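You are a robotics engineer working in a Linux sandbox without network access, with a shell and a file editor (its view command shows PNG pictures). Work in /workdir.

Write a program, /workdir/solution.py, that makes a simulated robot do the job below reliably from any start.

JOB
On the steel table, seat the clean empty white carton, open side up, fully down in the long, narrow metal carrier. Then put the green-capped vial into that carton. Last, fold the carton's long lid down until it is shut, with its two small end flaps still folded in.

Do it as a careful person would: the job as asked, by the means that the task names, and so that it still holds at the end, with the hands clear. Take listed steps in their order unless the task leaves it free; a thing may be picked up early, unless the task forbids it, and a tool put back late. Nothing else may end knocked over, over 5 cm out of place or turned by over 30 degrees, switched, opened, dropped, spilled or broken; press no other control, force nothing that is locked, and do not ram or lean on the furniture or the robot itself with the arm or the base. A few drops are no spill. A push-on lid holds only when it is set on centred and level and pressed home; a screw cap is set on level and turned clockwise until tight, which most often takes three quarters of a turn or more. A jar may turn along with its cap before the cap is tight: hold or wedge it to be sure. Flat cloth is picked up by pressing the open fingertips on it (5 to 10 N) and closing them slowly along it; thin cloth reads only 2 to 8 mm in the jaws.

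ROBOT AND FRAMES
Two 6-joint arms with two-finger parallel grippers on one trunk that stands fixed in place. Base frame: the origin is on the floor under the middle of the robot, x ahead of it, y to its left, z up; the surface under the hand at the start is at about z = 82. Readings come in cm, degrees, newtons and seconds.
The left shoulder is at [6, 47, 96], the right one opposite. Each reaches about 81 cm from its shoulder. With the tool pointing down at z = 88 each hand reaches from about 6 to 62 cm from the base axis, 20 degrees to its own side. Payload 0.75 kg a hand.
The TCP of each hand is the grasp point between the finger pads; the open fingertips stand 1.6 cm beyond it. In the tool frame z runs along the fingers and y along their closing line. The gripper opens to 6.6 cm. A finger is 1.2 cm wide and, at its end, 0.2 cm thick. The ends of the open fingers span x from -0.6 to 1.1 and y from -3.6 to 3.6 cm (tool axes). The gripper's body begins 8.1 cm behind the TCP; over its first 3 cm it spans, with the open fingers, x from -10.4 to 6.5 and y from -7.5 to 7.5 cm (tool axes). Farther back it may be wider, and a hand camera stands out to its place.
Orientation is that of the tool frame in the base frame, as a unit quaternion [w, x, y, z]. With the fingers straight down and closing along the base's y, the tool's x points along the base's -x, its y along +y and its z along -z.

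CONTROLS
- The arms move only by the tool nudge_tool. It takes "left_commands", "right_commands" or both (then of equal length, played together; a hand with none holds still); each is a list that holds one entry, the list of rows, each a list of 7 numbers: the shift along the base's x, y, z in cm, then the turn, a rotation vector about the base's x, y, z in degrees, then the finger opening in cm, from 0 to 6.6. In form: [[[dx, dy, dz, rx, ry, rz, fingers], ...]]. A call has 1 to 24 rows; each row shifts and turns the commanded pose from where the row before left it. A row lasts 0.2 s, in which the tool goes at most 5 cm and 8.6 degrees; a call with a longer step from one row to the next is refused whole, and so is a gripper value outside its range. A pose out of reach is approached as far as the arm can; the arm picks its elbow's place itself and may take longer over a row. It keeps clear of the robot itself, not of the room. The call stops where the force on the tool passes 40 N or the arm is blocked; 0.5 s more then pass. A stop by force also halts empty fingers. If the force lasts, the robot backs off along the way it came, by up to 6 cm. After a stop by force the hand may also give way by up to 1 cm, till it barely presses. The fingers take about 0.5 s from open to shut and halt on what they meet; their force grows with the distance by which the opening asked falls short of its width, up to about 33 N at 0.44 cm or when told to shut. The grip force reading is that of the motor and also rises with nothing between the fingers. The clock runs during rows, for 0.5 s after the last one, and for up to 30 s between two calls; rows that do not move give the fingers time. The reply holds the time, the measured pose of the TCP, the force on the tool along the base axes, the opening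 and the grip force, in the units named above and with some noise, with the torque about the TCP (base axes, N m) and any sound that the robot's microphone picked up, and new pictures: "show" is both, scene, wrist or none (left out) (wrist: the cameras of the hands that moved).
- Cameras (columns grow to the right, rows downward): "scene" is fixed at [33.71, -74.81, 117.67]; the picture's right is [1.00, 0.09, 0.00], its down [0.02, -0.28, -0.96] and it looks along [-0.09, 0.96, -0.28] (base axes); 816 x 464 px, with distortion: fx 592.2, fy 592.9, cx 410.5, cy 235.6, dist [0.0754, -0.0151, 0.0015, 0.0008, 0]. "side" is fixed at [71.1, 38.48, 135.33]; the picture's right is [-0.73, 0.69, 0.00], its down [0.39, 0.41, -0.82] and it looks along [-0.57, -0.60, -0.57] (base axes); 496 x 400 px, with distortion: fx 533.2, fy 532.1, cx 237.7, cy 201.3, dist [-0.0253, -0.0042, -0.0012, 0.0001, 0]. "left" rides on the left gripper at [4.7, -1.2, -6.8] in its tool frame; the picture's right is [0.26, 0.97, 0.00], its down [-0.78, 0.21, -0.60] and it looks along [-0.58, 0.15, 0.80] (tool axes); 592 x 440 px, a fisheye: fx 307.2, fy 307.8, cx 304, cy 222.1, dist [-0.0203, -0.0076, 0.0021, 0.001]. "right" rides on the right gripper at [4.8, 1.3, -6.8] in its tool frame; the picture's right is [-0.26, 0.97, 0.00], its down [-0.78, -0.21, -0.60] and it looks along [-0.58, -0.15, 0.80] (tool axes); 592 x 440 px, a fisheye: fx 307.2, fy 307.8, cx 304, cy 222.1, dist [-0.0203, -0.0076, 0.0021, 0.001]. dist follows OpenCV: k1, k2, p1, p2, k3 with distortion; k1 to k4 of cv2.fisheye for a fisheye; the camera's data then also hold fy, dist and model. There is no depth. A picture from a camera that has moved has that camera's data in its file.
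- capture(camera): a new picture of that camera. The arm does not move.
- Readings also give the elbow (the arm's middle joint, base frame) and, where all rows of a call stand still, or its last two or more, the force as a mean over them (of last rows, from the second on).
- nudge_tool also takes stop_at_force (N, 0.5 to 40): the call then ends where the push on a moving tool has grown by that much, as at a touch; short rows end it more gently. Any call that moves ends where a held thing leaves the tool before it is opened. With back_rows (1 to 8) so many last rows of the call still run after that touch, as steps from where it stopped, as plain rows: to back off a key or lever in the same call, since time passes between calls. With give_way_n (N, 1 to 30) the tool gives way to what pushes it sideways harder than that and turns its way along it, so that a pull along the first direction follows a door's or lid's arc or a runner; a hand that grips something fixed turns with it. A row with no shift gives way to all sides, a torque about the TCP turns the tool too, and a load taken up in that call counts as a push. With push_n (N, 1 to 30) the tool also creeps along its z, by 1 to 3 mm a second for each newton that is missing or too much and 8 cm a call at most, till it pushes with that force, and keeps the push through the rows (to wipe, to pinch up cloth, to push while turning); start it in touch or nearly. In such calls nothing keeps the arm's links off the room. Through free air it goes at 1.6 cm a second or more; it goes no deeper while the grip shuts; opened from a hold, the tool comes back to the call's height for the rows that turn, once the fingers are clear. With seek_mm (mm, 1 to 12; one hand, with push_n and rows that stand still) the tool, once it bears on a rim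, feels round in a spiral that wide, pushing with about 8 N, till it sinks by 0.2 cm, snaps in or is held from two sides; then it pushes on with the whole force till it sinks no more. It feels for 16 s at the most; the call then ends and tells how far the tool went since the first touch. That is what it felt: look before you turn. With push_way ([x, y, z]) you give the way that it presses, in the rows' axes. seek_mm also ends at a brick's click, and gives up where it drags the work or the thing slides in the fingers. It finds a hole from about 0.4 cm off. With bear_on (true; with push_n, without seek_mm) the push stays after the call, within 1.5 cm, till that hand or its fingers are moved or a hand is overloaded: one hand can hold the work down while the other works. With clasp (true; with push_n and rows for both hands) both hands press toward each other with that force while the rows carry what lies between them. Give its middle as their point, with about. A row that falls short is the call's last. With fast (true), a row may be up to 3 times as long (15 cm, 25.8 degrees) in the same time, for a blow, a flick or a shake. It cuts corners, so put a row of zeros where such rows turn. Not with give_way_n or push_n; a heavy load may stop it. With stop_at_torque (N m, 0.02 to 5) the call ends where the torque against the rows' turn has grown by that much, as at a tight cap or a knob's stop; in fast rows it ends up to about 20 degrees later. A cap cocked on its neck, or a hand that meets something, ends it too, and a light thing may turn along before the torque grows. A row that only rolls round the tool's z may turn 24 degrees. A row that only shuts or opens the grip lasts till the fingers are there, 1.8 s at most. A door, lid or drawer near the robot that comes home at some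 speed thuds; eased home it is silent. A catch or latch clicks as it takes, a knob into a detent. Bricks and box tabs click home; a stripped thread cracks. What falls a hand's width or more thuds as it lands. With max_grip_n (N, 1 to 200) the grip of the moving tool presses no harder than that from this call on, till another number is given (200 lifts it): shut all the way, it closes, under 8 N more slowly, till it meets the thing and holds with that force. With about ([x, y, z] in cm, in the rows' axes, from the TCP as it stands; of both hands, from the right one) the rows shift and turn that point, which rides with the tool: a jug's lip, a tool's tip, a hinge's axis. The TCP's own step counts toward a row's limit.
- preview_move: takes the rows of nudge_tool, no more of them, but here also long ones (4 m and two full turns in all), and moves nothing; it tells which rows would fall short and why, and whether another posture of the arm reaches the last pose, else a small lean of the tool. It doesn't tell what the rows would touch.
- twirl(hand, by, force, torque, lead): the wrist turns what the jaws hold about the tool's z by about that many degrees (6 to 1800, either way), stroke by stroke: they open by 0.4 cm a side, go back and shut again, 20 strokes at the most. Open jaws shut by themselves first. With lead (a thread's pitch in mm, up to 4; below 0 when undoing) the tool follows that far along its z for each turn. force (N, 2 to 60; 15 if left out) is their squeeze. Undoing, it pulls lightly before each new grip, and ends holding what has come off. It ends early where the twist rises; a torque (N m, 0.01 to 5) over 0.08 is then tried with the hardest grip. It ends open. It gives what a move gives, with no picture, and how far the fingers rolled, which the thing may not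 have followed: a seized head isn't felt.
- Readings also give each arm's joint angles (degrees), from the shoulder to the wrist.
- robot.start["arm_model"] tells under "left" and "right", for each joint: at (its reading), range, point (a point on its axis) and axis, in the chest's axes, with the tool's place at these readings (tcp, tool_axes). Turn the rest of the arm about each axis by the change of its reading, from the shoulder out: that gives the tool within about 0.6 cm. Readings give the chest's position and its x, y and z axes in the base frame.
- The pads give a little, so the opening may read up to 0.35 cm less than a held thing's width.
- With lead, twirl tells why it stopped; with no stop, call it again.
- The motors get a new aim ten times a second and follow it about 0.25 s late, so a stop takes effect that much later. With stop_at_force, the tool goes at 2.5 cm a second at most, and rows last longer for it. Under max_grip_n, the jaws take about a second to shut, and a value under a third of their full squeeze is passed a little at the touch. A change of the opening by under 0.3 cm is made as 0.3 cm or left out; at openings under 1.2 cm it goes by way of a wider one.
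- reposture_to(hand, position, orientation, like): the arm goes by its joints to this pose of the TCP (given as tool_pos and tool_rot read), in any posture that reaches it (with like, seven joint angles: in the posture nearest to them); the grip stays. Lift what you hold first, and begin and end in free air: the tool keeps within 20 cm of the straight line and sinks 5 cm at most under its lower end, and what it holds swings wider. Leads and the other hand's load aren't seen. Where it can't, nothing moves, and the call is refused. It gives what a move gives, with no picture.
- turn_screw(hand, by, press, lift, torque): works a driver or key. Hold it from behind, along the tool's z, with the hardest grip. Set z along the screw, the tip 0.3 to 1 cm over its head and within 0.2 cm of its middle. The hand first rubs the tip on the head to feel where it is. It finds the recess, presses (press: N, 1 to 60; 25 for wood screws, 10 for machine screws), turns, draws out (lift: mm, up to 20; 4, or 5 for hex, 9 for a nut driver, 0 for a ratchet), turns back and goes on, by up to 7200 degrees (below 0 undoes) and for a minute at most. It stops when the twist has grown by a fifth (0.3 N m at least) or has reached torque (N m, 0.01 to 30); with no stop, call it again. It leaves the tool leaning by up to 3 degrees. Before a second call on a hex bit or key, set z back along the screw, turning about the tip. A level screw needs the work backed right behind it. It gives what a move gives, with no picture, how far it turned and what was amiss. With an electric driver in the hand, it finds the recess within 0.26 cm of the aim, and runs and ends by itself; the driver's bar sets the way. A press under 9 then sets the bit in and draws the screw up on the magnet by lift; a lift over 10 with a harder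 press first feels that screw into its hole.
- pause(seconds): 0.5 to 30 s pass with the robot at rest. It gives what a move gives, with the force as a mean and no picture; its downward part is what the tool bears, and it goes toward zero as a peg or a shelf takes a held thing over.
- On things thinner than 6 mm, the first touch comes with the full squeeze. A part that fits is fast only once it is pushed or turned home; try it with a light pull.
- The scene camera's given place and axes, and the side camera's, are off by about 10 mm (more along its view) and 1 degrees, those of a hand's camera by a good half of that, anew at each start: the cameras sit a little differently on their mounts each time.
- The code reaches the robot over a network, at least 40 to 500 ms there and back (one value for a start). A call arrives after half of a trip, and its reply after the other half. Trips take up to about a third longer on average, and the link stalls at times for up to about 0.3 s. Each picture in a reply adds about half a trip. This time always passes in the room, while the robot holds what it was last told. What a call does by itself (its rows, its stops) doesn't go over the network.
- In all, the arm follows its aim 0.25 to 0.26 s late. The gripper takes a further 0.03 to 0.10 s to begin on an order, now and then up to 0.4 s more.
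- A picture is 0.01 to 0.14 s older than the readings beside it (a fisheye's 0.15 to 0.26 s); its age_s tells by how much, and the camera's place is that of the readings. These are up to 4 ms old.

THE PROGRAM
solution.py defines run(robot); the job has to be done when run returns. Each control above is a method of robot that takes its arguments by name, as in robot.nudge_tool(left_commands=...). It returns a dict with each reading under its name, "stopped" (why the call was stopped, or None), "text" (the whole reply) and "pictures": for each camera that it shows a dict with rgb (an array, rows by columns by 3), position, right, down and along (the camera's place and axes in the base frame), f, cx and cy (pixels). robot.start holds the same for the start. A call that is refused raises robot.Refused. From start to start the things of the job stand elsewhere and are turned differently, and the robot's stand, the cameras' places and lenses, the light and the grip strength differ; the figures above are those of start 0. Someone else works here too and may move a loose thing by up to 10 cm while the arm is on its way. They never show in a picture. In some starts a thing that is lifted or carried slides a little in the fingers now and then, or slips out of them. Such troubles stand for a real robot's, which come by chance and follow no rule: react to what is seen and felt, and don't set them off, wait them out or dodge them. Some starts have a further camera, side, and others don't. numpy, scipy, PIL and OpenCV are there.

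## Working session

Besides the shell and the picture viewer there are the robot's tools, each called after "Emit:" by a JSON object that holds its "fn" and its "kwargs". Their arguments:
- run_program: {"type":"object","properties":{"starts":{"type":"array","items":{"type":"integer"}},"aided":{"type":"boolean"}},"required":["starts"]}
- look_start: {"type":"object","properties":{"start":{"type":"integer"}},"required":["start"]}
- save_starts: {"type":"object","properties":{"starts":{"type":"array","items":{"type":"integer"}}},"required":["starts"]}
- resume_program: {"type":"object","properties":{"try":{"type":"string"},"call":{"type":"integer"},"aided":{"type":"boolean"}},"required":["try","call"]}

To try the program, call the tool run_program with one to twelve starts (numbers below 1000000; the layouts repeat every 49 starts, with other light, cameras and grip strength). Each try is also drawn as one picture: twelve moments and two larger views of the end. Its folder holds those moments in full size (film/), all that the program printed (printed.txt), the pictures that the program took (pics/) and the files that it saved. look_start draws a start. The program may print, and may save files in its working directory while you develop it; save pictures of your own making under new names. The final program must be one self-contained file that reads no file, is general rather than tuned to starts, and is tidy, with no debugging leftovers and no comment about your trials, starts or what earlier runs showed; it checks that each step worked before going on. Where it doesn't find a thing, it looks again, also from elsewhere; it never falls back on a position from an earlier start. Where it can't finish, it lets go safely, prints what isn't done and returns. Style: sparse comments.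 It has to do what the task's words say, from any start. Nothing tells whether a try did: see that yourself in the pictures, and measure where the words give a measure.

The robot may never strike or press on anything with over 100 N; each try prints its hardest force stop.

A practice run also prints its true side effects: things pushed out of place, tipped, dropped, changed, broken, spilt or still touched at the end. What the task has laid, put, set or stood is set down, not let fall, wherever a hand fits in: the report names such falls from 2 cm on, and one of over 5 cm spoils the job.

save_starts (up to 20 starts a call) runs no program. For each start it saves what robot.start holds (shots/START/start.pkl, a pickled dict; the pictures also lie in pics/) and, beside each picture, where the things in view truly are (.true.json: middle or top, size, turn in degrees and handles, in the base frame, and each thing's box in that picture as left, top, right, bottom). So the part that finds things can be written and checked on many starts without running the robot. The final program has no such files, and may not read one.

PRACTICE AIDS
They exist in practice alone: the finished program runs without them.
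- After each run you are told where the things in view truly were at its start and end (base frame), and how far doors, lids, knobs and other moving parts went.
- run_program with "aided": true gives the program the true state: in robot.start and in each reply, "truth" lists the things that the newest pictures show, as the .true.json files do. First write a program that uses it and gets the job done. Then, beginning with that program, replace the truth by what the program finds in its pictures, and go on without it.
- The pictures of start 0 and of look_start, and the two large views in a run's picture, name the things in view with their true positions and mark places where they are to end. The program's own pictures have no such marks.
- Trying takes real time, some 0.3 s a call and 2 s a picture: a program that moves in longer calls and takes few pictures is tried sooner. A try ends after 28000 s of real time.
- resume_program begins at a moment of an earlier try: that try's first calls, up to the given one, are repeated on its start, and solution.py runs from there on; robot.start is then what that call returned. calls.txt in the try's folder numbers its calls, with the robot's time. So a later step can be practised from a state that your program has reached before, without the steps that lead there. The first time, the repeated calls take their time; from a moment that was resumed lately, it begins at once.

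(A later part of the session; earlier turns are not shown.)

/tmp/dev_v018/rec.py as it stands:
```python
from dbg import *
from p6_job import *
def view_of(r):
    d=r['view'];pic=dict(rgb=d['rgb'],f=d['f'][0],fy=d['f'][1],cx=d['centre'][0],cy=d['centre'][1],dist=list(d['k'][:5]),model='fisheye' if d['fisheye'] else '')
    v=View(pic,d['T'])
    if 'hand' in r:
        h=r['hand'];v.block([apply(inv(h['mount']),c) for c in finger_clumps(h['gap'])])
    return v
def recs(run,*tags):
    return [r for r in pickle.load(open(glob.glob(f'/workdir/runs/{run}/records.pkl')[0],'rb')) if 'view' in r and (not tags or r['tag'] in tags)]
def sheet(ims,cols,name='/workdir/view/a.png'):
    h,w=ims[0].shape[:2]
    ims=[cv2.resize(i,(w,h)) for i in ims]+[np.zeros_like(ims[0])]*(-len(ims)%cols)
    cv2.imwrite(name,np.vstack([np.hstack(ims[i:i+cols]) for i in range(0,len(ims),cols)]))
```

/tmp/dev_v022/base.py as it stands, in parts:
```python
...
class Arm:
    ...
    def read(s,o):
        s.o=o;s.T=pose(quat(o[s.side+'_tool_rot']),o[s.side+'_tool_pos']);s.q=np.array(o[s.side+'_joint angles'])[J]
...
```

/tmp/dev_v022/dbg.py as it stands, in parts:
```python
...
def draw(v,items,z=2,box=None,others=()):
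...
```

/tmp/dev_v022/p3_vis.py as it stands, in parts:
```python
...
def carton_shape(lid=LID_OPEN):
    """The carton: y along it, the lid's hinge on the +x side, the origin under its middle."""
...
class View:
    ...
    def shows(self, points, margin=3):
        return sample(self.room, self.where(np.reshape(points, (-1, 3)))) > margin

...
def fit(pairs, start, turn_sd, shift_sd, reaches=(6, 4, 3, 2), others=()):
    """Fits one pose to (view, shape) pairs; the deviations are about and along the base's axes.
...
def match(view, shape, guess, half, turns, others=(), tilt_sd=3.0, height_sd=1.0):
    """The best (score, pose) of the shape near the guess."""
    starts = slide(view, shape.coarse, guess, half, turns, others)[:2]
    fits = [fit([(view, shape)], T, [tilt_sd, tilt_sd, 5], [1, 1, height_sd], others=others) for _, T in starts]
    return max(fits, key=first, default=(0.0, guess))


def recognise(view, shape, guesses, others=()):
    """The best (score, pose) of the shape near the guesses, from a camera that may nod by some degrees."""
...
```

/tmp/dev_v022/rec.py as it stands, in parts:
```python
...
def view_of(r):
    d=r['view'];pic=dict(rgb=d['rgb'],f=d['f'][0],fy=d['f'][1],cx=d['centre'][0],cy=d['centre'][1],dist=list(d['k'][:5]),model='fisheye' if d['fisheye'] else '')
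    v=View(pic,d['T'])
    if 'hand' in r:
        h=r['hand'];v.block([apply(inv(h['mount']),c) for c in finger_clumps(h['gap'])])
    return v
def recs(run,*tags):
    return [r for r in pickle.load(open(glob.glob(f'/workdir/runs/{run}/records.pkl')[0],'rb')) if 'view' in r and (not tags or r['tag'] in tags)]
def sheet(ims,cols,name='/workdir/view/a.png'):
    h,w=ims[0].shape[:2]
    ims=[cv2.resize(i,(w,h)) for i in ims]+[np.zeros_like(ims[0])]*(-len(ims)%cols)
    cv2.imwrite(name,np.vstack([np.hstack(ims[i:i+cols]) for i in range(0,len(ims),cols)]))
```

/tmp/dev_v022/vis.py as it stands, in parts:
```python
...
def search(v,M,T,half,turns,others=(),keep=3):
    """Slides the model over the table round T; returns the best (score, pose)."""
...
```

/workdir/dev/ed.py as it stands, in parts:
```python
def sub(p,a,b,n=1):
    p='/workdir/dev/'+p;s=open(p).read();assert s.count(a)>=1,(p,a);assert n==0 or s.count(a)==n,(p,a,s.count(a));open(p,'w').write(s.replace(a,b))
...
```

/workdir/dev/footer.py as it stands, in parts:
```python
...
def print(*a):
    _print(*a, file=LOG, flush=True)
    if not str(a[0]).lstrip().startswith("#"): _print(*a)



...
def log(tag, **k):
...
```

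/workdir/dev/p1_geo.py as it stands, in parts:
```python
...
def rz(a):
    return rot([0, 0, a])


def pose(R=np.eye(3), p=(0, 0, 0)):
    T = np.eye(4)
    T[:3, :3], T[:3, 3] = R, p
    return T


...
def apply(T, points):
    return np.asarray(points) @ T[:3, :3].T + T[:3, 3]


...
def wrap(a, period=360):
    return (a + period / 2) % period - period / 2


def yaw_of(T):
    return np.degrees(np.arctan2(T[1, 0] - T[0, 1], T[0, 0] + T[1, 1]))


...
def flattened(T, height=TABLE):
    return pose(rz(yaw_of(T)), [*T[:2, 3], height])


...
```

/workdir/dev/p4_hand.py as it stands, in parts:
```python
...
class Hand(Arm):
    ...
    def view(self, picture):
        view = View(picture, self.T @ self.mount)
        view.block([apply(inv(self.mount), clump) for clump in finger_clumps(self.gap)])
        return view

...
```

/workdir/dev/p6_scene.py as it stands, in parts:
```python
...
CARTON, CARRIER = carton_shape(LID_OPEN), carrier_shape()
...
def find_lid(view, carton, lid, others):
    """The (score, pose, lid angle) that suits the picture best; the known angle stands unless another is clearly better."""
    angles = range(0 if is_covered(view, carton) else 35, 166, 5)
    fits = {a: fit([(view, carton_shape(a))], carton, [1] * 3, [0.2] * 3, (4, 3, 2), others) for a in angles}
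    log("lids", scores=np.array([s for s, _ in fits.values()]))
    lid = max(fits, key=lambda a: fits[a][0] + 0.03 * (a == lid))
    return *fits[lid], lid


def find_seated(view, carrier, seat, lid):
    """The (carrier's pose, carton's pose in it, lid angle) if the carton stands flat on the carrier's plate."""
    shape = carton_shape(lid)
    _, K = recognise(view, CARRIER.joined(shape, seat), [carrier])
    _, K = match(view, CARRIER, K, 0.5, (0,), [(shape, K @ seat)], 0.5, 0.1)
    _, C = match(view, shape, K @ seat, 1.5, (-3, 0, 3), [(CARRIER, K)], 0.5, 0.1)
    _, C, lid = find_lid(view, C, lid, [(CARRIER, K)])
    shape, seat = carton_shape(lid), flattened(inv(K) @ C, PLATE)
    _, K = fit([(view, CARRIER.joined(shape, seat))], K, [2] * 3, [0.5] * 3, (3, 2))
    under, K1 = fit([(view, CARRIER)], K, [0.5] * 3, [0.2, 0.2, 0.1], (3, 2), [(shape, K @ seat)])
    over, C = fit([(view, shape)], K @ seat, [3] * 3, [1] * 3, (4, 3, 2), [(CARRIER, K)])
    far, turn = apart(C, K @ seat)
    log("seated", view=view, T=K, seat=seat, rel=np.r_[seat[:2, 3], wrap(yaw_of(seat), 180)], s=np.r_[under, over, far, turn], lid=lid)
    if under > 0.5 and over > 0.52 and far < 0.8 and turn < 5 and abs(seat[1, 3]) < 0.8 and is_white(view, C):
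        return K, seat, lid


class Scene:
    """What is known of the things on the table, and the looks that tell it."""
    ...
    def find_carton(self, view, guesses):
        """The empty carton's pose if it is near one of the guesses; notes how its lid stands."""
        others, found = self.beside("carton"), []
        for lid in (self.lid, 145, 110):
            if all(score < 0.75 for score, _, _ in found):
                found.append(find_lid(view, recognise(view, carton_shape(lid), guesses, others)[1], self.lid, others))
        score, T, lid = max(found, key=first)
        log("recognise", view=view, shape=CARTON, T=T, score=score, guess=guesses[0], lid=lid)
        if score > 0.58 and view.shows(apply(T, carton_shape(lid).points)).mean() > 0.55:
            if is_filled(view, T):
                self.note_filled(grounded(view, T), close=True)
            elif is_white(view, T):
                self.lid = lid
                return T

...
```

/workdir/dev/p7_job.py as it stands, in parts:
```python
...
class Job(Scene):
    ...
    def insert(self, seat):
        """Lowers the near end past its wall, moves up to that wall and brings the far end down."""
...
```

```bash
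cd /workdir; cat dev/p7_job.py
```

```text
from p6_scene import *


# ---------------------------------------------------------------- the job

@dataclass
class Load:
    """A held thing; grip is the hand's pose in its frame."""
    name: str
    hand: Hand
    grip: np.ndarray
    source: np.ndarray

    @property
    def T(self):
        return self.hand.T @ inv(self.grip)

    @property
    def points(self):
        return CARTON_POINTS if self.name == "carton" else VIAL_POINTS


class Job(Scene):
    def __init__(self, robot):
        super().__init__(robot)
        self.load, self.squeezes = None, 0
        self.sure = self.loaded = self.put_in = False

    def survey(self):
        try:
            self.locate("carrier")
        except Trouble:
            self.locate("carton")
            self.carrier = flattened(self.carton)
            self.locate("carrier")
        self.locate("carton")
        self.sure = True

    # -- holding things

    def around(self, name):
        return self.obstacles(*{"carton", "carrier", "vial"} - {name})

    def check_hold(self):
        """Looks at the held thing and notes how it lies in the hand by now; returns the view."""
        load, hand = self.load, self.load.hand
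        view, held = hand.look(), hand.gap > 1.0
        if load.name == "carton" and by_lid(load.grip):
            sagged = {a: load.T @ pose(ry(-a), HINGE - ry(-a) @ HINGE) for a in (0, 5, 10, 15, 20)}
            log("sag", s=np.array([held_pose(view, carton_shape(self.lid + a), T)[0] for a, T in sagged.items()]))
            held = any(held_pose(view, carton_shape(self.lid + a), T)[0] > 0.5 for a, T in sagged.items())
        elif load.name == "carton":
            score, T = held_pose(view, self.shape("carton"), load.T)
            far, turn = apart(T, load.T)
            log("held", view=view, hand=hand, grip=load.grip, score=score, slip=np.r_[(inv(load.T) @ T)[1:3, 3], turn])
            held = score > 0.6 or hand.gap > 0.015
            if held and score < 0.45:
                raise Trouble("the carton hangs askew")
            if held and (far > 0.3 or turn > 3):
                load.grip = inv(T) @ hand.T
        log("holding", view=view, hand=hand, grip=load.grip)
        setattr(self, load.name, load.T if held else flattened(load.T))
        if not held:
            self.load = None
            raise Trouble("the %s isn't in the hand" % load.name)
        return view

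    def carry(self, target):
        """Lifts the held thing clear of all on the way and takes it level to over the target."""
        load, hand = self.load, self.load.hand
        points = apply(inv(load.grip), load.points)
        outline = np.concatenate([points, tool_points(0.0)])
        ends = [raised(T, TABLE + CARRY - apply(T, points)[:, 2].min()) for T in (hand.T, target @ load.grip)]
        more = max(0, 0.7 + max(lack(apply(T, outline), self.around(load.name), 1.2) for T in hand.level_path(*ends)))
        path = hand.level_path(*(raised(T, more) for T in ends))
        if hand.adrift:
            hand.move(path[0])
            hand.sync()
        hand.move(*path, step=1.5)

    def release(self, opening):
        hand, self.load = self.load.hand, None
        hand.jaws(opening)
        hand.move(backed(hand.T, 3), step=0.7)
        hand.withdraw()
        hand.opening = OPEN

    def set_down(self, target):
        load, hand = self.load, self.load.hand
        self.carry(target)
        self.check_hold()
        hand.move(raised(target @ load.grip, 1.5))
        hand.settle(raised(target @ load.grip, 1.5), 0.2, 2)
        hand.move(raised(target @ load.grip, -0.1 if by_lid(load.grip) else -0.3), step=0.4)
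        setattr(self, load.name, target)
        self.release(hand.gap + 1.6)

    def put_back(self):
        """Sets the held thing down on the free place nearest to where it came from."""
        load = self.load
        with suppress(Trouble):
            self.check_hold()
        if self.load is None:
            return
        if load.name == "carton":
            self.carrier = next(iter(self.sightings(self.fixed_views(), CARRIER, TILES)), self.carrier)
        around, source = self.around(load.name), flattened(load.source)
        spots = list(self.free_spots(load.points, yaw_of(source) + np.arange(-60, 61, 30), around))
        if lack(apply(source, load.points), around, 0.5) <= 0:
            spots.append(source)
        places = [(sum(apart(T, source)) / 10, T) for T in spots]
        _, place = best_place(load.hand, Grip(0, load.grip), places, PINCH, around)
        if place is None:
            raise Trouble("there is no free place")
        self.set_down(place)

    def let_go(self):
        """Leaves both hands empty and clear of everything."""
        self.sure = False
        if self.load:
            with suppress(Trouble):
                self.put_back()
        if self.load:
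            load, hand = self.load, self.load.hand
            with suppress(Trouble):
                hand.glide(raised(hand.T, TABLE - apply(load.T, load.points)[:, 2].min()), step=0.4, stop_at_force=10)
            setattr(self, load.name, flattened(load.T))
            with suppress(Trouble):
                self.release(hand.gap + 1.6)
        for hand in self.hands:
            if not hand.parked:
                with suppress(Trouble):
                    hand.withdraw()
                hand.opening = OPEN

    # -- the carton

    def plan_carton(self):
        around, later = self.around("carton"), self.obstacles("carrier")
        seats = []
        for end in (0, 180):
            T = self.carrier @ pose(rz(end), PLATE * UP)
            places, obstacles = vial_places(T, False)[:24], later + [(T, CARTON_BOXES)]
            filling = min(grip.cost + best_place(self.hands[1], grip, places, VIAL_FREE, obstacles, 0.3, 1.5)[0]
                          for grip in vial_grips(False)[::3])
            seats.append((min(plan_fold(self.hands, T, self.lid, later)[0], 30) + min(filling, 10), T))
        easiest = min(cost for cost, _ in seats)

        def at(places):
            return lambda hand, grip: best_place(hand, grip, places, PINCH, around)

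        def seat(hand, grip):
            return at([] if by_lid(grip.T) else [(cost - easiest, T) for cost, T in seats])(hand, grip)
        return route(self.hands, carton_grips() + lid_grips(self.lid), at([(0, self.carton)]), seat,
                     lambda: (at([(0, T)]) for T in self.free_spots(CARTON_POINTS, range(0, 360, 20), around)))

    def pinch(self, hand, grip):
        """Takes the carton and lifts it."""
        self.sight(hand, (self.carton @ grip)[:3, :3], "carton")
        hand.opening = PINCH
        over = backed(self.carton @ grip, 3.2)
        hand.move(raised(over, 3), over)
        self.refine(hand.look(), "carton")
        G = self.carton @ grip
        hand.move(backed(G, 2.4), G, step=0.6)
        if not hand.settle(G, 0.15, 2):
            raise Trouble("the fingers didn't get onto the carton")
        hand.jaws(0, max_grip_n=200)
        off = apply(inv(G), hand.T[:3, 3]) * [1, 0, 1]
        self.load = Load("carton", hand, shifted(grip, grip[:3, :3] @ off), self.carton)
        hand.move(backed(hand.T, 3))
        self.check_hold()

    def insert(self, seat):
        """Lowers the near end past its wall, moves up to that wall and brings the far end down."""
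        hand, near = self.load.hand, np.sign(self.load.grip[1, 0])

        def at(shift, height, pitch):
            return seat @ pose(rx(-near * pitch), [0, near * shift, height]) @ self.load.grip
        hand.move(at(-0.6, 5, 7))
        self.check_hold()
        hand.settle(at(-0.6, 5, 7), 0.15, 2)
        hand.move(at(-0.6, 3.2, 7), at(0.45, 3.2, 7), at(0.35, 2, 0), at(0.2, 0.7, 0), step=0.4)
        hand.settle(at(0.15, 0.7, 0), 0.1, 2)
        hand.move(at(0.15, -0.35, 0), step=0.3)
        log("inserted", hand=hand, err=(inv(seat) @ self.load.T)[:3, 3])
        self.check_hold()
        if (inv(seat) @ self.load.T)[2, 3] > 1.0 or tilt_of(self.load.T) > 8:
            raise Trouble("the carton caught on the carrier")

    def seat_carton(self):
        if self.lid < 95:
            raise Trouble("the carton's lid is in the way")
        leg, direct = self.plan_carton()
        log("leg", leg=leg, direct=direct)
        hand = self.use(leg.hand)
        if not direct:
            self.pinch(hand, leg.grip)
            self.set_down(leg.target)
            return self.locate("carton")
        R = (leg.target @ leg.grip)[:3, :3]
        self.sight(hand, R, "carrier")
        end = pose(rz(180 * (self.carrier[:3, 0] @ leg.target[:3, 0] < 0)), PLATE * UP)
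        marks = self.carrier_marks()
        if not self.in_carrier():
            over = raised(self.carrier @ end @ leg.grip, 4.5)
            over = raised(over, max(0, 1.2 + lack(apply(over, tool_points(OPEN)), self.around("carrier"), 1.5)))
            hand.move(raised(over, 1.5), over)
            self.refine(hand.look(), "carrier", 1.5)
        carrier, trued = self.carrier, (hand.skew, hand.offset)
        self.pinch(hand, leg.grip)
        self.carrier, (hand.skew, hand.offset) = carrier, trued
        self.carry(carrier @ end)
        if self.carrier_left(marks):
            raise Trouble("the carrier was moved")
        self.insert(carrier @ end)
        self.carton = self.carrier @ end
        self.release(1.6)
        self.sight(hand, R, "carton")

    # -- the vial

    def plan_vial(self):
        around, places = self.around("vial"), vial_places(self.carton, self.lying)

        def at(T):
            turns = [(0, T @ pose(rz(turn))) for turn in range(0, 360, 180 if self.lying else 15)]
            return lambda hand, grip: best_place(hand, grip, turns, VIAL_OPEN, around)
        return route(self.hands, vial_grips(self.lying), at(self.vial),
                     lambda hand, grip: best_place(hand, grip, places, VIAL_FREE, around, 0.3, 1.5),
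                     lambda: (at(T) for T in self.free_spots(VIAL_POINTS, range(0, 180, 30 if self.lying else 180), around)))

    def grasp_vial(self, hand, grip):
        hand.opening, lying = VIAL_OPEN, self.lying
        for height in (5.5, 3.2):
            G = self.vial @ grip
            back = shifted(G, height * (UP - G[:3, 2]) / 2)
            if height > 4:
                hand.travel(raised(back, TABLE + CLEAR + TIP - back[2, 3]))
            hand.move(back)
            if not self.see_vial(hand, hand.look(), 4) or self.lying != lying:
                raise Trouble("the vial is no longer where it was")
        G = self.vial @ grip
        hand.move(shifted(G, -2.2 * G[:3, 2]), G, step=0.6)
        hand.settle(G, 0.15, 2)
        hand.jaws(0, max_grip_n=12)
        hand.send([], 2)
        if not 1.1 < hand.gap < 1.9:
            hand.jaws(VIAL_OPEN)
            raise Trouble("the vial was missed")
        self.load = Load("vial", hand, grip, self.vial)
        hand.move(raised(hand.T, 3))

    def vial_is_in(self):
        """Looks for the vial, and tells whether it is in the carton."""
        try:
            view = self.locate_vial()
        except Trouble:
            if self.put_in:
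                print("The vial was let go inside the carton and isn't to be seen anywhere else.")
                return True
            raise
        if lack(apply(self.vial, VIAL_POINTS), self.obstacles("carton"), 1.5) <= 0:
            return False
        self.refine(view, "carton", 3.0)
        return holds_vial(view, self.carton)

    def load_vial(self):
        self.loaded = self.vial_is_in()
        if self.loaded:
            return
        if self.lid < 95:
            raise Trouble("the carton's lid is in the way")
        leg, direct = self.plan_vial()
        log("leg", leg=leg, direct=direct)
        hand, self.vial, self.put_in = self.use(leg.hand), leg.source, False
        if not direct:
            self.grasp_vial(hand, leg.grip)
            return self.set_down(leg.target)
        place = inv(self.carton) @ leg.target
        self.sight(hand, (leg.target @ leg.grip)[:3, :3], "carton")
        if self.seat_error() > SEATED:
            return
        trued = hand.skew, hand.offset
        self.grasp_vial(hand, leg.grip)
        hand.skew, hand.offset = trued
        self.carry(self.carton @ place)
        self.refine(self.check_hold(), "carton", 1.2)
        G = self.carton @ place @ leg.grip
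        over = raised(G, 4.75 - place[2, 3])
        hand.move(over)
        hand.settle(over, 0.1, 3)
        hand.move(G, step=0.5)
        log("lowered", hand=hand, err=(inv(self.carton @ place) @ self.load.T)[:3, 3])
        if apart(hand.T, G)[0] > 1.0:
            raise Trouble("the vial caught on the carton")
        self.vial, self.put_in = flattened(self.load.T), hand.gap > 1.0
        self.release(VIAL_FREE)
        view = self.sight(hand, G[:3, :3], "carton")
        self.loaded = holds_vial(view, self.carton)

    # -- the lid

    def squeeze(self, hand, R, along, middle):
        """Stands the lid up between the fingers, so that nothing shoves the carton, and centres the carton."""
        def at(front, height, gap=OPEN):
            return self.carton @ astride(R, along, self.lid, front, height, gap)
        hand.move(at(-1.5, 4.9), at(-2.0, 4.9), step=0.7)
        self.refine(hand.look(), "carton")
        hand.move(at(-2.4, 4.9), step=0.4)
        hand.settle(at(-2.4, 4.9), 0.15, 2)
        hand.move(at(-2.4, 3), step=0.5)
        log("astride", err=(inv(self.carton) @ hand.T)[:3, 3] - (inv(self.carton) @ at(-2.4, 3))[:3, 3])
        if hand.T[2, 3] > at(-2.4, 3.8)[2, 3]:
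            raise Trouble("a finger landed on the carton")
        for gap in (6.1, 5.6, 5.15, 4.7):
            hand.opening = gap
            hand.move(at(-2.35 + middle * (6.1 - gap) / 1.4, 3, gap), step=0.25)
        hand.settle(at(-2.35 + middle, 3, 4.7), 0.08, 3)
        hand.jaws(4.1)
        log("squeezed", middle=middle, at=apply(inv(self.carton) @ hand.T, TIP_MIDDLE))
        hand.jaws(5.2)
        self.carton = self.carton @ pose(p=[middle, 0, 0])
        hand.move(self.carton @ tip_at(R, [0.3, along, 10]))

    def push_lid(self, hand, R, along):
        def at(angle, off=0.0):
            return self.carton @ lid_push(R, along, angle, off)
        angle = min(105, self.lid + 15)
        start = at(angle, 0.7)
        hand.move(raised(start, max(1.8, hand.T[2, 3] - start[2, 3])))
        hand.jaws(0)
        hand.move(start)
        hand.move(*map(at, range(angle, 14, -10)), step=0.4)
        hand.move(at(10), at(0), at(0, -0.4), step=0.1)
        self.lid = 0
        hand.move(raised(hand.T, 3))

    def fold_lid(self):
        _, hand, R, along = plan_fold(self.hands, self.carton, self.lid, self.obstacles("carrier"))
        if hand is None:
            raise Trouble("the lid is out of reach")
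        self.sight(hand, self.carton[:3, :3] @ R, "carton")
        error, middle = self.seat_error(), (inv(self.carton) @ self.carrier)[0, 3]
        if error > SEATED:
            return
        hand.move(self.carton @ over_lid(R, along, self.lid))
        self.refine(hand.look(), "carton")
        if self.lid > 100 or error > CENTRED:
            self.squeeze(hand, R, along, middle)
            self.squeezes += 1
        if self.lid > 0:
            self.push_lid(hand, R, along)
        hand.withdraw()
        self.sight(hand, self.carton[:3, :3] @ R, "carton")
        log("shut", lid=self.lid, error=self.seat_error())

    # -- the order of things

    def undone(self):
        """The steps that are left, each with what it is for."""
        steps = [(not self.sure, self.survey, "finding the carton and the carrier"),
                 (self.seat_error() > SEATED, self.seat_carton, "seating the carton in the carrier"),
                 (not self.loaded, self.load_vial, "putting the vial into the carton"),
                 (self.lid > 0, self.fold_lid, "shutting the lid"),
                 (self.seat_error() > CENTRED and self.squeezes < 2, self.fold_lid, "centring the carton")]
        return [(step, purpose) for left, step, purpose in steps if left]


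def run(robot):
    job = Job(robot)
    with suppress(Trouble):
        job.get_ready()
    for _ in range(20):
        if not job.undone():
            break
        step, purpose = job.undone()[0]
        try:
            step()
        except (Trouble, robot.Refused) as trouble:
            print("Trouble in %s: %s." % (purpose, trouble))
            job.let_go()
    for hand in job.hands:
        with suppress(Trouble):
            hand.park()
    left = [purpose for _, purpose in job.undone()]
    print("Not done: %s." % ", ".join(left) if left else "The carton is seated, holds the vial and is shut.")
```

```bash
cd /workdir; cat dev/footer.py dev/rec.py dev/dbg.py dev/build.py dev/lg.sh dev/ed.py; ls runs/025_start164 | head -30
```

```text
# ---- development only
import os, pickle, sys, time
np.set_printoptions(precision=2, suppress=True, linewidth=200)
TRUTH, RECORDS, STATE, TRACE, SEEN = {}, [], {}, [], []
_print, LOG = print, open("log.txt", "w")


def print(*a):
    _print(*a, file=LOG, flush=True)
    if not str(a[0]).lstrip().startswith("#"): _print(*a)



def note(reply):
    for t in reply.get("truth", []) or []:
        c = t.get("centre")
        if c is not None:
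            near = [o for o in SEEN if o["name"] == t["name"] and norm(np.subtract(o["last"], c)) < (1.2 if "vial" in t["name"] and "packed" in t["name"] else 4)]
            if not near: SEEN.append(dict(name=t["name"], first=c, last=c, a0=t.get("now", t.get("yaw", 0)), far=0, turn=0))
            else:
                o = near[0]; o["last"] = c; o["far"] = max(o["far"], norm(np.subtract(o["first"], c))); o["turn"] = max(o["turn"], abs(wrap(t.get("now", t.get("yaw", 0)) - o["a0"])))
        if t["name"] == "carton carrier" and "top" in t: TRUTH["K"] = on_table(*t["top"][:2], t["yaw"])
        if t["name"] == "empty carton" and "centre" in t:
            TRUTH["C"] = pose(rz(t["yaw"]), np.array(t["centre"]) - [0, 0, 2.05]); TRUTH["ct"] = t["tilt"]
        if t["name"] == "green-capped vial": TRUTH["V"] = np.array(t["centre"]); TRUTH["vt"] = t["tilt"]; TRUTH["vraw"] = t
        if t["name"] == "flip-off cap" and "V" in TRUTH and norm(t["centre"] - TRUTH["V"]) < 3: TRUTH["cap"] = np.array(t["centre"])
        if t["name"] == "carton lid" and "C" in TRUTH and norm(np.array(t["pivot"]) - apply(TRUTH["C"], HINGE)) < 2: TRUTH["lid"] = t["now"]


class Spy:
    def __init__(self, robot):
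        self._r = robot; self.n = 0; note(robot.start)

    def __getattr__(self, name):
        f = getattr(self._r, name)
        if name in ("start", "Refused"): return f
        def call(**k):
            self.n += 1; t0 = time.time(); o = f(**k); note(o); STATE["wait"] = STATE.get("wait", 0) + time.time() - t0
            if o.get("stopped"): print("STOP %d" % self.n, o["stopped"], [(h.side, h.q.round(), h.T[:3, 3].round(1)) for h in STATE["job"].hands if not h.parked])
            if "sound" in o.get("text", "") or "heard" in o.get("text", ""): print("  #%d" % self.n, [l for l in o["text"].splitlines() if "sound" in l or "heard" in l])
            TRACE.append((self.n, name, {a: o.get(a) for a in o if a.startswith(("left_", "right_")) or a == "t"}, dict(TRUTH), [(h.side, h.skew, h.offset, h.trim.copy(), h.target) for h in getattr(STATE["job"], "hands", [])]))
            STATE["t"] = o.get("t", STATE.get("t")); return o
        return call


def log(tag, **k):
    line = "#%d %s" % (STATE["spy"].n, tag); rec = dict(tag=tag, truth=dict(TRUTH), n=STATE["spy"].n)
    for key, v in k.items():
        if key == "view": rec["view"] = {a: b for a, b in v.__dict__.items() if a in ("rgb", "T", "f", "centre", "k", "fisheye")}
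        elif key == "hand": rec["hand"] = dict(side=v.side, T=v.T, mount=v.mount, gap=v.gap); line += " gap %.2f" % v.gap
        elif key == "shape": rec["shape"] = "K" if v is CARRIER else "C"; line += " " + rec["shape"]
        elif key == "leg": line += " %s c%.1f t%d" % (v.hand.side, v.cost, round(np.degrees(np.arccos(-v.grip[2, 2]))))
        else:
            rec[key] = v
            if key == "T": line += " %s y%d t%.1f" % (v[:3, 3].round(1), yaw_of(v), tilt_of(v))
            elif np.ndim(v) < 2: line += " %s=%s" % (key, np.round(v, 2) if v is not None and not isinstance(v, (str, bool)) else v)
    if "view" in k:
        for h in STATE["job"].hands:
            if apart(h.T @ h.mount, k["view"].T)[0] < 0.5: rec["hand"] = dict(side=h.side, T=h.T, mount=h.mount, gap=h.gap)
    if "C" in TRUTH and "K" in TRUTH:
        rel = inv(TRUTH["K"]) @ TRUTH["C"]
        line += " || C%s y%d t%d" % (TRUTH["C"][:3, 3].round(1), yaw_of(TRUTH["C"]), TRUTH["ct"])
        if norm(rel[:2, 3]) < 3: line += " rel%s %d" % (rel[:3, 3].round(2), wrap(yaw_of(rel), 180))
        line += " K%s" % TRUTH["K"][:2, 3].round(1)
        if "V" in TRUTH: line += " V%s t%d" % (TRUTH["V"].round(1), TRUTH["vt"])
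        line += " lid%s" % TRUTH.get("lid")
    print(line); RECORDS.append(rec)


_run, _init = run, Job.__init__
def _spied(self, robot):
    STATE["job"] = self
    if not RESUME: return _init(self, robot)
    d, hs, t = pickle.load(open(RESUME, "rb")); TRUTH.update(t); self.__dict__.update(d); self.robot = robot; self.hands = []; self.first_views = self.start_views = None
    for x in hs:
        h = Hand.__new__(Hand); h.__dict__.update(x); h.robot = robot; h.chain = Chain.__new__(Chain); h.chain.__dict__.update(x["chain"]); self.hands.append(h)
    Job.get_ready = lambda self: None
Job.__init__ = _spied


def _saving(f):
    def g(self, *a, **k):
        d = {n: v for n, v in self.__dict__.items() if n not in ("robot", "hands", "first_views", "start_views")}
        hs = [{n: (v.__dict__ if n == "chain" else v) for n, v in h.__dict__.items() if n != "robot"} for h in self.hands]
        pickle.dump((d, hs, TRUTH), open("state_%d.pkl" % STATE["spy"].n, "wb")); print("#%d STEP %s" % (STATE["spy"].n, f.__name__))
        return f(self, *a, **k)
    return g
for _n in ("survey", "seat_carton", "load_vial", "fold_lid"): setattr(Job, _n, _saving(getattr(Job, _n)))


def run(robot):
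    STATE["spy"] = Spy(robot); t = time.time()
    try: _run(STATE["spy"])
    finally:
        if "C" in TRUTH and "K" in TRUTH: print("final rel", (inv(TRUTH["K"]) @ TRUTH["C"])[:3, 3], "lid", TRUTH.get("lid"), "vial tilt", TRUTH.get("vt"))
        print("# touched", [(o["name"], o["first"], round(float(o["far"]), 1), round(float(o["turn"]))) for o in SEEN if (o["far"] > 0.15 or o["turn"] > 1.5) and o["name"] not in ("empty carton", "green-capped vial", "flip-off cap")])
        pickle.dump(RECORDS, open("records.pkl", "wb")); pickle.dump(TRACE, open("trace.pkl", "wb"))
from dbg import *
from p7_job import *
def view_of(r):
    d=r['view'];pic=dict(rgb=d['rgb'],f=d['f'][0],fy=d['f'][1],cx=d['centre'][0],cy=d['centre'][1],dist=list(d['k'][:5]),model='fisheye' if d['fisheye'] else '')
    v=View(pic,d['T'])
    if 'hand' in r:
        h=r['hand'];v.block([apply(inv(h['mount']),c) for c in finger_clumps(h['gap'])])
    return v
def recs(run,*tags):
    return [r for r in pickle.load(open(glob.glob(f'/workdir/runs/{run}/records.pkl')[0],'rb')) if 'view' in r and (not tags or r['tag'] in tags)]
def sheet(ims,cols,name='/workdir/view/a.png'):
    h,w=ims[0].shape[:2]
    ims=[cv2.resize(i,(w,h)) for i in ims]+[np.zeros_like(ims[0])]*(-len(ims)%cols)
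    cv2.imwrite(name,np.vstack([np.hstack(ims[i:i+cols]) for i in range(0,len(ims),cols)]))
import sys,glob,pickle,time; sys.path.insert(0,'/workdir/dev')
import numpy as np,cv2
from mont import mont
from lay import layout
np.set_printoptions(precision=2,suppress=True,linewidth=200)
def draw(v,items,z=2,box=None,others=()):
    im=cv2.resize(v.rgb[...,::-1],None,fx=z,fy=z,interpolation=cv2.INTER_CUBIC);allp=[]
    for i,(M,T) in enumerate(items):
        P,uv,n,ln=v.project(M,T);ok=v.visible(M,T,uv,[o for j,o in enumerate(items) if j!=i]);allp+=list(uv[ok])
        for p in uv[ok]: cv2.circle(im,tuple(int(c) for c in ((p+.5)*z-.5)*8),int(8*max(1,z/3)),[(0,0,255),(255,0,255),(0,255,0)][i%3],-1,cv2.LINE_AA,3)
    if box:
        c=(np.min(allp,0)+np.max(allp,0))/2*z if allp else v.centre*z;im=cv2.getRectSubPix(im,box,tuple(map(float,c)))
    return im
import sys,re
parts=['p1_geo','p2_arm','p3_vis','p4_hand','p5_plan','p6_scene','p7_job']
src=''
for i,p in enumerate(parts):
    s=open(f'/workdir/dev/{p}.py').read()
    s=re.sub(r'^from p\d_\w+ import \*\n','',s)
    src+=s
if 'final' in sys.argv:
    src=re.sub(r'^ *log\(.*\)\n','',src,flags=re.M)
else: src+='\nRESUME = %r\n'%(sys.argv[1] if len(sys.argv)>1 else None)+open('/workdir/dev/footer.py').read()
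open('/workdir/solution.py','w').write(src);compile(src,'solution.py','exec');print(len(src.splitlines()),'lines')
#!/bin/bash
# lg.sh run [from] [to]
sed -e 's/ \+/ /g; s/\[ /[/g; s/ \]/]/g' /workdir/runs/$1/log.txt | grep -v lids | sed -n "${2:-1},${3:-200}p" | python3 -c "
import sys,re
last=None
for l in sys.stdin:
    a,_,b=l.rstrip().partition(' || ')
    parts=re.split(r' (?=K\[|V\[|lid)',b) if b else []
    new=[p for p in parts if last is None or p not in last]
    if b: last=parts
    print(a+(' || '+' '.join(new) if new else ''))
"
def sub(p,a,b,n=1):
    p='/workdir/dev/'+p;s=open(p).read();assert s.count(a)>=1,(p,a);assert n==0 or s.count(a)==n,(p,a,s.count(a));open(p,'w').write(s.replace(a,b))
def cut(p,a,b,new):
    p='/workdir/dev/'+p;s=open(p).read();assert s.count(a)==1,(p,a,s.count(a));i=s.index(a);j=s.index(b,i+1);open(p,'w').write(s[:i]+new+s[j:])
calls.txt
film
film.png
log.txt
pics
printed.txt
records.pkl
solution.py
state_108.pkl
state_18.pkl
state_28.pkl
state_38.pkl
state_48.pkl
state_58.pkl
state_68.pkl
state_78.pkl
state_8.pkl
state_88.pkl
state_98.pkl
trace.pkl
```

```bash
cd /workdir/dev; grep lids ../runs/025_start164/log.txt | head -4; cat > t21.py <<'E'
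from rec import *
import p6_scene
rs=[r for r in recs('025_start164','recognise') if r['shape']=='C']
r=rs[0]; v=view_of(r)
print(r['guess'][:3,3], yaw_of(r['guess']))
T=r['T']
a=draw(v,[(carton_shape(r['lid']),T)],2)
s,U=recognise(v,CARTON,[T@pose(rz(180))])
print(s,U[:3,3],yaw_of(U))
b=draw(v,[(CARTON,U)],2)
sheet([a,b],2)
E
python t21.py
```

```text
#18 lids scores=[0.61 0.54 0.52 0.52 0.51 0.51 0.52 0.53 0.54 0.64 0.65 0.59 0.54 0.52 0.52 0.52 0.52 0.52 0.51 0.52 0.5  0.51 0.5  0.49 0.49 0.49 0.5 ]
#18 lids scores=[0.61 0.55 0.51 0.51 0.5  0.49 0.49 0.51 0.54 0.59 0.65 0.6  0.54 0.53 0.51 0.51 0.52 0.52 0.51 0.51 0.5  0.5  0.5  0.49 0.49 0.48 0.49]
#18 lids scores=[0.61 0.54 0.53 0.52 0.51 0.5  0.52 0.52 0.55 0.64 0.66 0.59 0.54 0.53 0.52 0.52 0.52 0.52 0.52 0.52 0.51 0.51 0.5  0.49 0.49 0.49 0.49]
#28 lids scores=[0.5  0.52 0.48 0.56 0.56 0.5  0.56 0.61 0.64 0.66 0.59 0.58 0.56 0.51 0.55 0.56 0.55 0.55 0.55 0.49 0.55 0.54 0.54 0.54 0.54 0.54 0.54]
[33.32 22.04 82.  ] -18.418052920451743
0.7681694427052127 [32.56 21.95 81.84] 162.00555962167337
```

View /workdir/view/a.png

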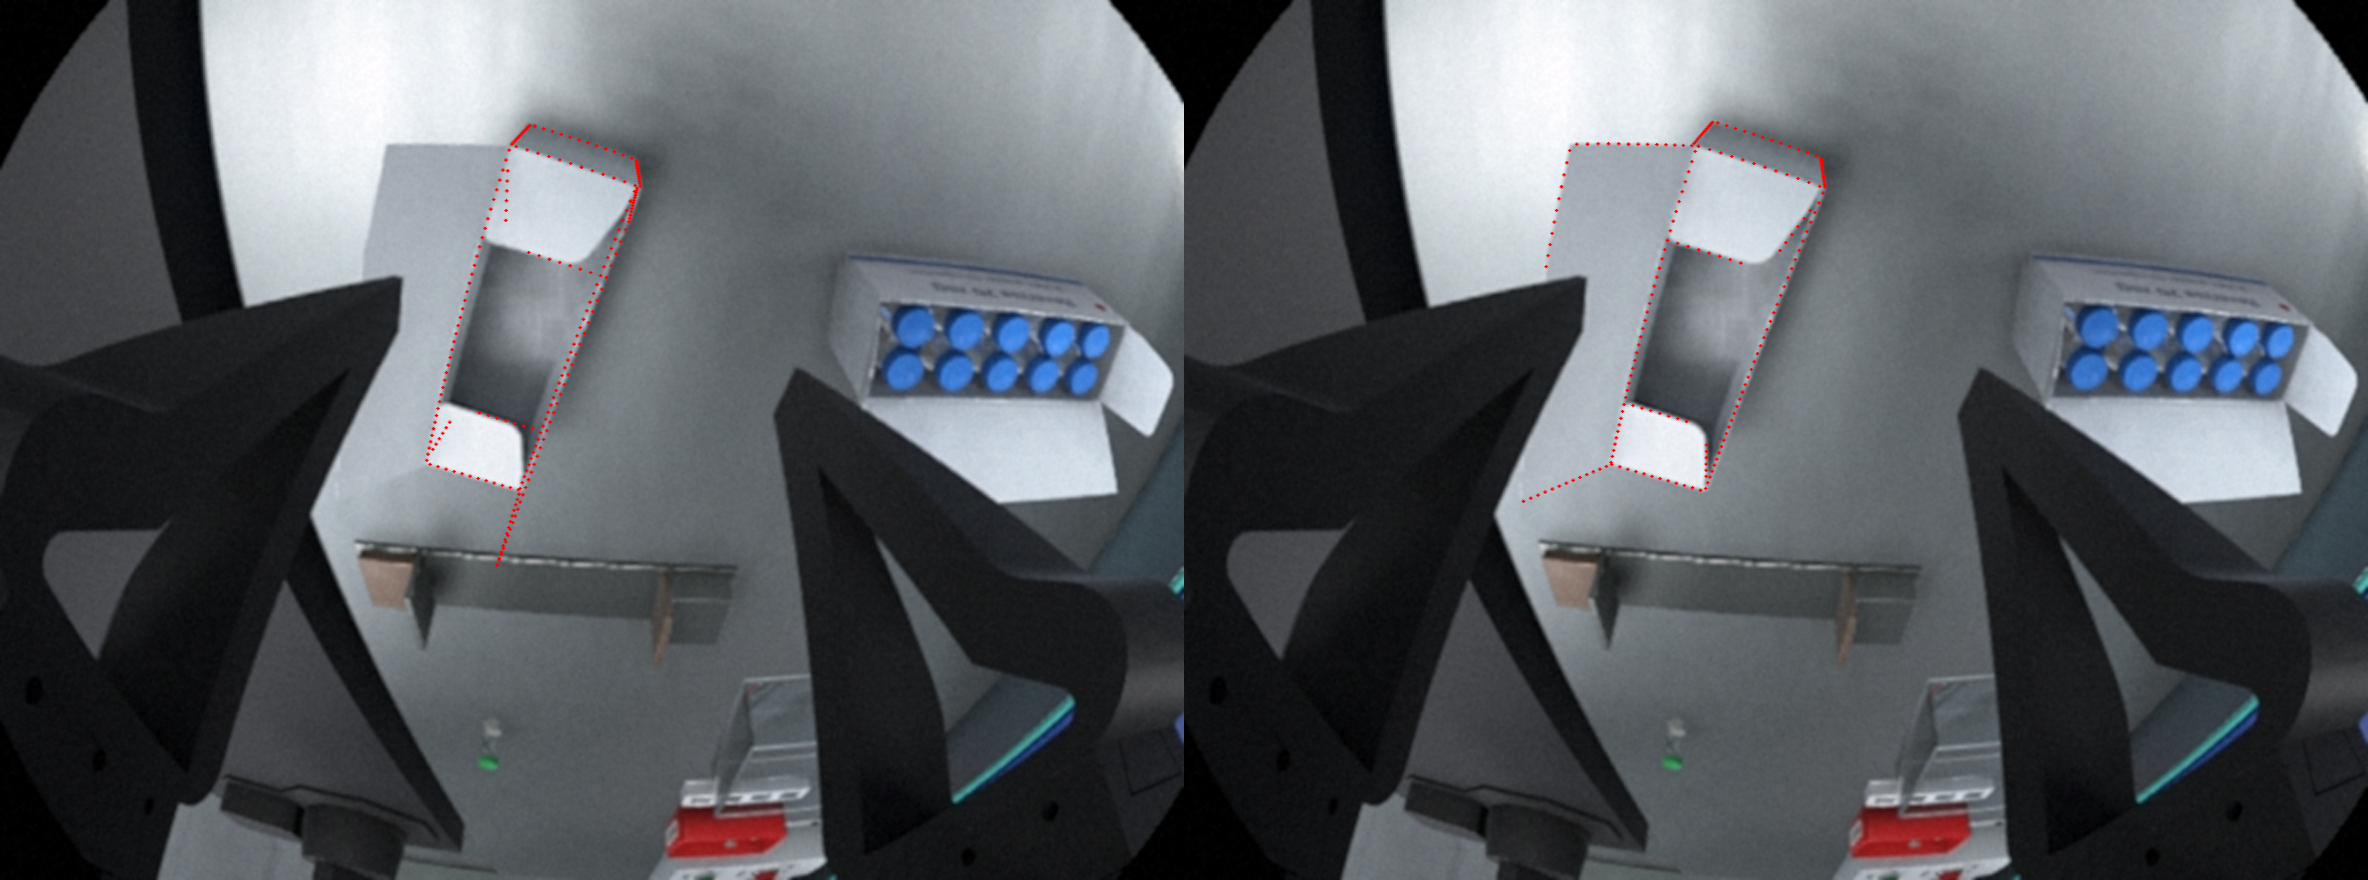

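```bash
cd /workdir; cat > dev/t22.py <<'E'
import glob,re,numpy as np
rows=[]
for f in sorted(glob.glob('/workdir/runs/02[2-5]_*/log.txt')):
    if '164' in f: continue
    L=open(f).read().splitlines()
    step=''
    for i,l in enumerate(L):
        if 'STEP' in l: step=l.split()[-1]
        m=re.search(r'lids scores=\[(.*?)\]',l)
        if m:
            s=np.array(m.group(1).split(),float); a=np.arange(165-5*(len(s)-1),166,5)
            if len(s)==27:
                near=s[np.abs(a-130)<=10].max(); far=s[np.abs(a-130)>20]
                rows.append((round(near-far.max(),2),near,a[np.abs(a-130)>20][far.argmax()],f.split('/')[3],l.split()[0],step))
rows.sort()
print(len(rows))
for r in rows[:25]: print(r)
print(np.percentile([r[0] for r in rows],[5,10,25,50,75]))
E
python dev/t22.py
```

```text
90
(np.float64(0.0), np.float64(0.85), np.int64(50), '025_start163', '#108', 'load_vial')
(np.float64(0.01), np.float64(0.77), np.int64(85), '025_start169', '#21', 'survey')
(np.float64(0.01), np.float64(0.86), np.int64(160), '025_start147', '#104', 'load_vial')
(np.float64(0.02), np.float64(0.74), np.int64(40), '024_start126', '#102', 'load_vial')
(np.float64(0.02), np.float64(0.77), np.int64(85), '025_start169', '#65', 'seat_carton')
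(np.float64(0.04), np.float64(0.84), np.int64(100), '024_start113', '#112', 'load_vial')
(np.float64(0.04), np.float64(0.85), np.int64(50), '025_start163', '#80', 'load_vial')
(np.float64(0.04), np.float64(0.86), np.int64(160), '025_start147', '#79', 'load_vial')
(np.float64(0.05), np.float64(0.56), np.int64(105), '024_start178', '#34', 'seat_carton')
(np.float64(0.05), np.float64(0.67), np.int64(80), '025_start161', '#101', 'seat_carton')
(np.float64(0.05), np.float64(0.76), np.int64(100), '024_start126', '#132', 'load_vial')
(np.float64(0.06), np.float64(0.85), np.int64(50), '025_start170', '#105', 'load_vial')
(np.float64(0.07), np.float64(0.74), np.int64(80), '025_start161', '#146', 'fold_lid')
(np.float64(0.07), np.float64(0.84), np.int64(85), '025_start161', '#52', 'seat_carton')
(np.float64(0.07), np.float64(0.84), np.int64(155), '025_start167', '#98', 'load_vial')
(np.float64(0.08), np.float64(0.76), np.int64(90), '025_start167', '#18', 'survey')
(np.float64(0.08), np.float64(0.8), np.int64(80), '024_start131', '#27', 'seat_carton')
(np.float64(0.08), np.float64(0.8), np.int64(90), '024_start126', '#45', 'seat_carton')
(np.float64(0.08), np.float64(0.8), np.int64(90), '025_start161', '#26', 'seat_carton')
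(np.float64(0.08), np.float64(0.85), np.int64(40), '024_start113', '#81', 'load_vial')
(np.float64(0.09), np.float64(0.78), np.int64(85), '024_start113', '#18', 'survey')
(np.float64(0.09), np.float64(0.84), np.int64(50), '025_start170', '#77', 'load_vial')
(np.float64(0.09), np.float64(0.85), np.int64(70), '024_start139', '#79', 'load_vial')
(np.float64(0.1), np.float64(0.75), np.int64(80), '024_start126', '#23', 'seat_carton')
(np.float64(0.1), np.float64(0.76), np.int64(80), '024_start139', '#40', 'seat_carton')
[0.029  0.05   0.0925 0.13   0.17  ]
```

```bash
cd /workdir/dev; cat > /tmp/e1.py <<'E'
import sys; sys.path.insert(0,'/workdir/dev')
from ed import *
sub('p6_scene.py','''    lid = max(fits, key=lambda a: fits[a][0] + 0.03 * (a == lid))
    return *fits[lid], lid
''','''    rated = {a: score - 0.03 * (a != lid) - 0.05 * (0 < lid and abs(a - lid) > 20) for a, (score, _) in fits.items()}
    lid = max(rated, key=rated.get)
    return rated[lid], fits[lid][1], lid
''')
sub('p6_scene.py','''        """The empty carton's pose if it is near one of the guesses; notes how its lid stands."""
''','''        """The empty carton's pose if it is near one of the guesses, either way round; notes how its lid stands."""
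''')
sub('p6_scene.py','''                found.append(find_lid(view, recognise(view, carton_shape(lid), guesses, others)[1], self.lid, others))
''','''                _, T = recognise(view, carton_shape(lid), guesses, others)
                _, turned = match(view, carton_shape(lid), T @ pose(rz(180)), 1.5, (-2, 0, 2), others)
                found += [find_lid(view, U, self.lid, others) for U in (T, turned)]
''')
sub('p6_scene.py','''        if score > 0.58 and view.shows(apply(T, carton_shape(lid).points)).mean() > 0.55:''','''        if score > 0.56 and view.shows(apply(T, carton_shape(lid).points)).mean() > 0.55:''')
sub('p6_scene.py','''    under, K1 = fit(''','''    under, _ = fit(''')
E
python /tmp/e1.py; cat > t23.py <<'E'
from rec import *
import p6_scene,builtins
builtins.log=lambda *a,**k:None
from multiprocessing import Pool
def one(run):
    out=[]
    for r in recs(run,'recognise'):
        if r['shape']!='C': continue
        v=view_of(r)
        for flip in (0,180):
            S=Scene.__new__(Scene); S.lid=130; S.carrier=None; S.filled=[]
            lg=[]
            builtins.log=lambda tag,**k: lg.append(k) if tag=='recognise' else None
            g=flattened(r['T'])@pose(rz(flip),[0.5,0.5,0])
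            T=S.find_carton(v,[g])
            k=lg[-1]
            out.append((run,r['n'],flip,'was',round(r['score'],2),r['lid'],'now',round(k['score'],2),k['lid'],None if T is None else round(float(wrap(yaw_of(T)-yaw_of(r['T']))))))
        if '164' in run and len(out)>3: break
    return out
runs=[f.split('/')[3] for f in sorted(glob.glob('/workdir/runs/02[45]_*/records.pkl'))]
with Pool(8) as p:
    for o in p.map(one,runs):
        for x in o: print(*x)
E
nproc; time python t23.py
```

```text
2
024_start113 18 0 was 0.78 130 now 0.78 130 0
024_start113 18 180 was 0.78 130 now 0.78 130 0
024_start113 34 0 was 0.84 130 now 0.84 130 0
024_start113 34 180 was 0.84 130 now 0.84 130 0
024_start126 18 0 was 0.83 130 now 0.83 130 0
024_start126 18 180 was 0.83 130 now 0.83 130 0
024_start126 23 0 was 0.75 130 now 0.75 130 0
024_start126 23 180 was 0.75 130 now 0.75 130 0
024_start126 45 0 was 0.8 130 now 0.8 130 0
024_start126 45 180 was 0.8 130 now 0.77 130 0
024_start126 56 0 was 0.84 130 now 0.84 130 0
024_start126 56 180 was 0.84 130 now 0.84 130 0
024_start131 21 0 was 0.85 130 now 0.85 130 0
024_start131 21 180 was 0.85 130 now 0.85 130 0
024_start131 27 0 was 0.8 130 now 0.8 130 0
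024_start131 27 180 was 0.8 130 now 0.8 130 0
024_start131 48 0 was 0.83 130 now 0.83 130 0
024_start131 48 180 was 0.83 130 now 0.83 130 0
024_start131 67 0 was 0.86 130 now 0.86 130 0
024_start131 67 180 was 0.86 130 now 0.86 130 0
024_start132 21 0 was 0.88 130 now 0.88 130 0
024_start132 21 180 was 0.88 130 now 0.88 130 0
024_start132 24 0 was 0.87 130 now 0.87 130 0
024_start132 24 180 was 0.87 130 now 0.87 130 0
024_start132 46 0 was 0.86 130 now 0.86 130 0
024_start132 46 180 was 0.86 130 now 0.86 130 0
024_start132 65 0 was 0.87 130 now 0.87 130 0
024_start132 65 180 was 0.87 130 now 0.87 130 0
024_start139 21 0 was 0.85 130 now 0.85 130 0
024_start139 21 180 was 0.85 130 now 0.85 130 0
024_start139 40 0 was 0.76 130 now 0.76 130 0
024_start139 40 180 was 0.76 130 now 0.76 130 0
024_start178 18 0 was 0.82 130 now 0.82 130 0
024_start178 18 180 was 0.82 130 now 0.82 130 0
024_start178 34 0 was 0.7 130 now 0.7 130 0
024_start178 34 180 was 0.7 130 now 0.7 130 0
025_start147 21 0 was 0.85 130 now 0.85 130 0
025_start147 21 180 was 0.85 130 now 0.81 130 0
025_start147 40 0 was 0.88 130 now 0.87 130 0
025_start147 40 180 was 0.88 130 now 0.87 130 0
025_start161 23 0 was 0.78 130 now 0.78 130 0
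025_start161 23 180 was 0.78 130 now 0.78 130 0
025_start161 26 0 was 0.8 130 now 0.8 130 0
025_start161 26 180 was 0.8 130 now 0.8 130 0
025_start161 52 0 was 0.84 130 now 0.84 130 0
025_start161 52 180 was 0.84 130 now 0.84 130 0
025_start161 71 0 was 0.83 130 now 0.83 130 0
025_start161 71 180 was 0.83 130 now 0.83 130 0
025_start163 21 0 was 0.87 130 now 0.87 130 0
025_start163 21 180 was 0.87 130 now 0.87 130 0
025_start163 37 0 was 0.76 130 now 0.76 130 0
025_start163 37 180 was 0.76 130 now 0.76 130 0
025_start164 18 0 was 0.66 85 now 0.77 130 180
025_start164 18 180 was 0.66 85 now 0.77 130 180
025_start164 28 0 was 0.66 80 now 0.78 130 -180
025_start164 28 180 was 0.66 80 now 0.78 130 -180
025_start167 18 0 was 0.76 130 now 0.76 130 0
025_start167 18 180 was 0.76 130 now 0.76 130 0
025_start167 34 0 was 0.84 130 now 0.84 130 0
025_start167 34 180 was 0.84 130 now 0.84 130 0
025_start169 21 0 was 0.77 130 now 0.77 130 0
025_start169 21 180 was 0.77 130 now 0.77 130 0
025_start169 37 0 was 0.78 130 now 0.78 130 0
025_start169 37 180 was 0.78 130 now 0.78 130 0
025_start170 18 0 was 0.75 130 now 0.75 130 0
025_start170 18 180 was 0.75 130 now 0.75 130 0
025_start170 34 0 was 0.78 130 now 0.78 130 0
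025_start170 34 180 was 0.78 130 now 0.78 130 0
025_start172 21 0 was 0.88 130 now 0.88 130 0
025_start172 21 180 was 0.88 130 now 0.88 130 0
025_start172 24 0 was 0.82 130 now 0.82 130 0
025_start172 24 180 was 0.82 130 now 0.82 130 0
025_start172 44 0 was 0.84 130 now 0.84 130 0
025_start172 44 180 was 0.84 130 now 0.84 130 0
025_start172 63 0 was 0.85 130 now 0.85 130 0
025_start172 63 180 was 0.85 130 now 0.85 130 0
real	1m10.481s
user	2m18.300s
sys	0m0.809s
```

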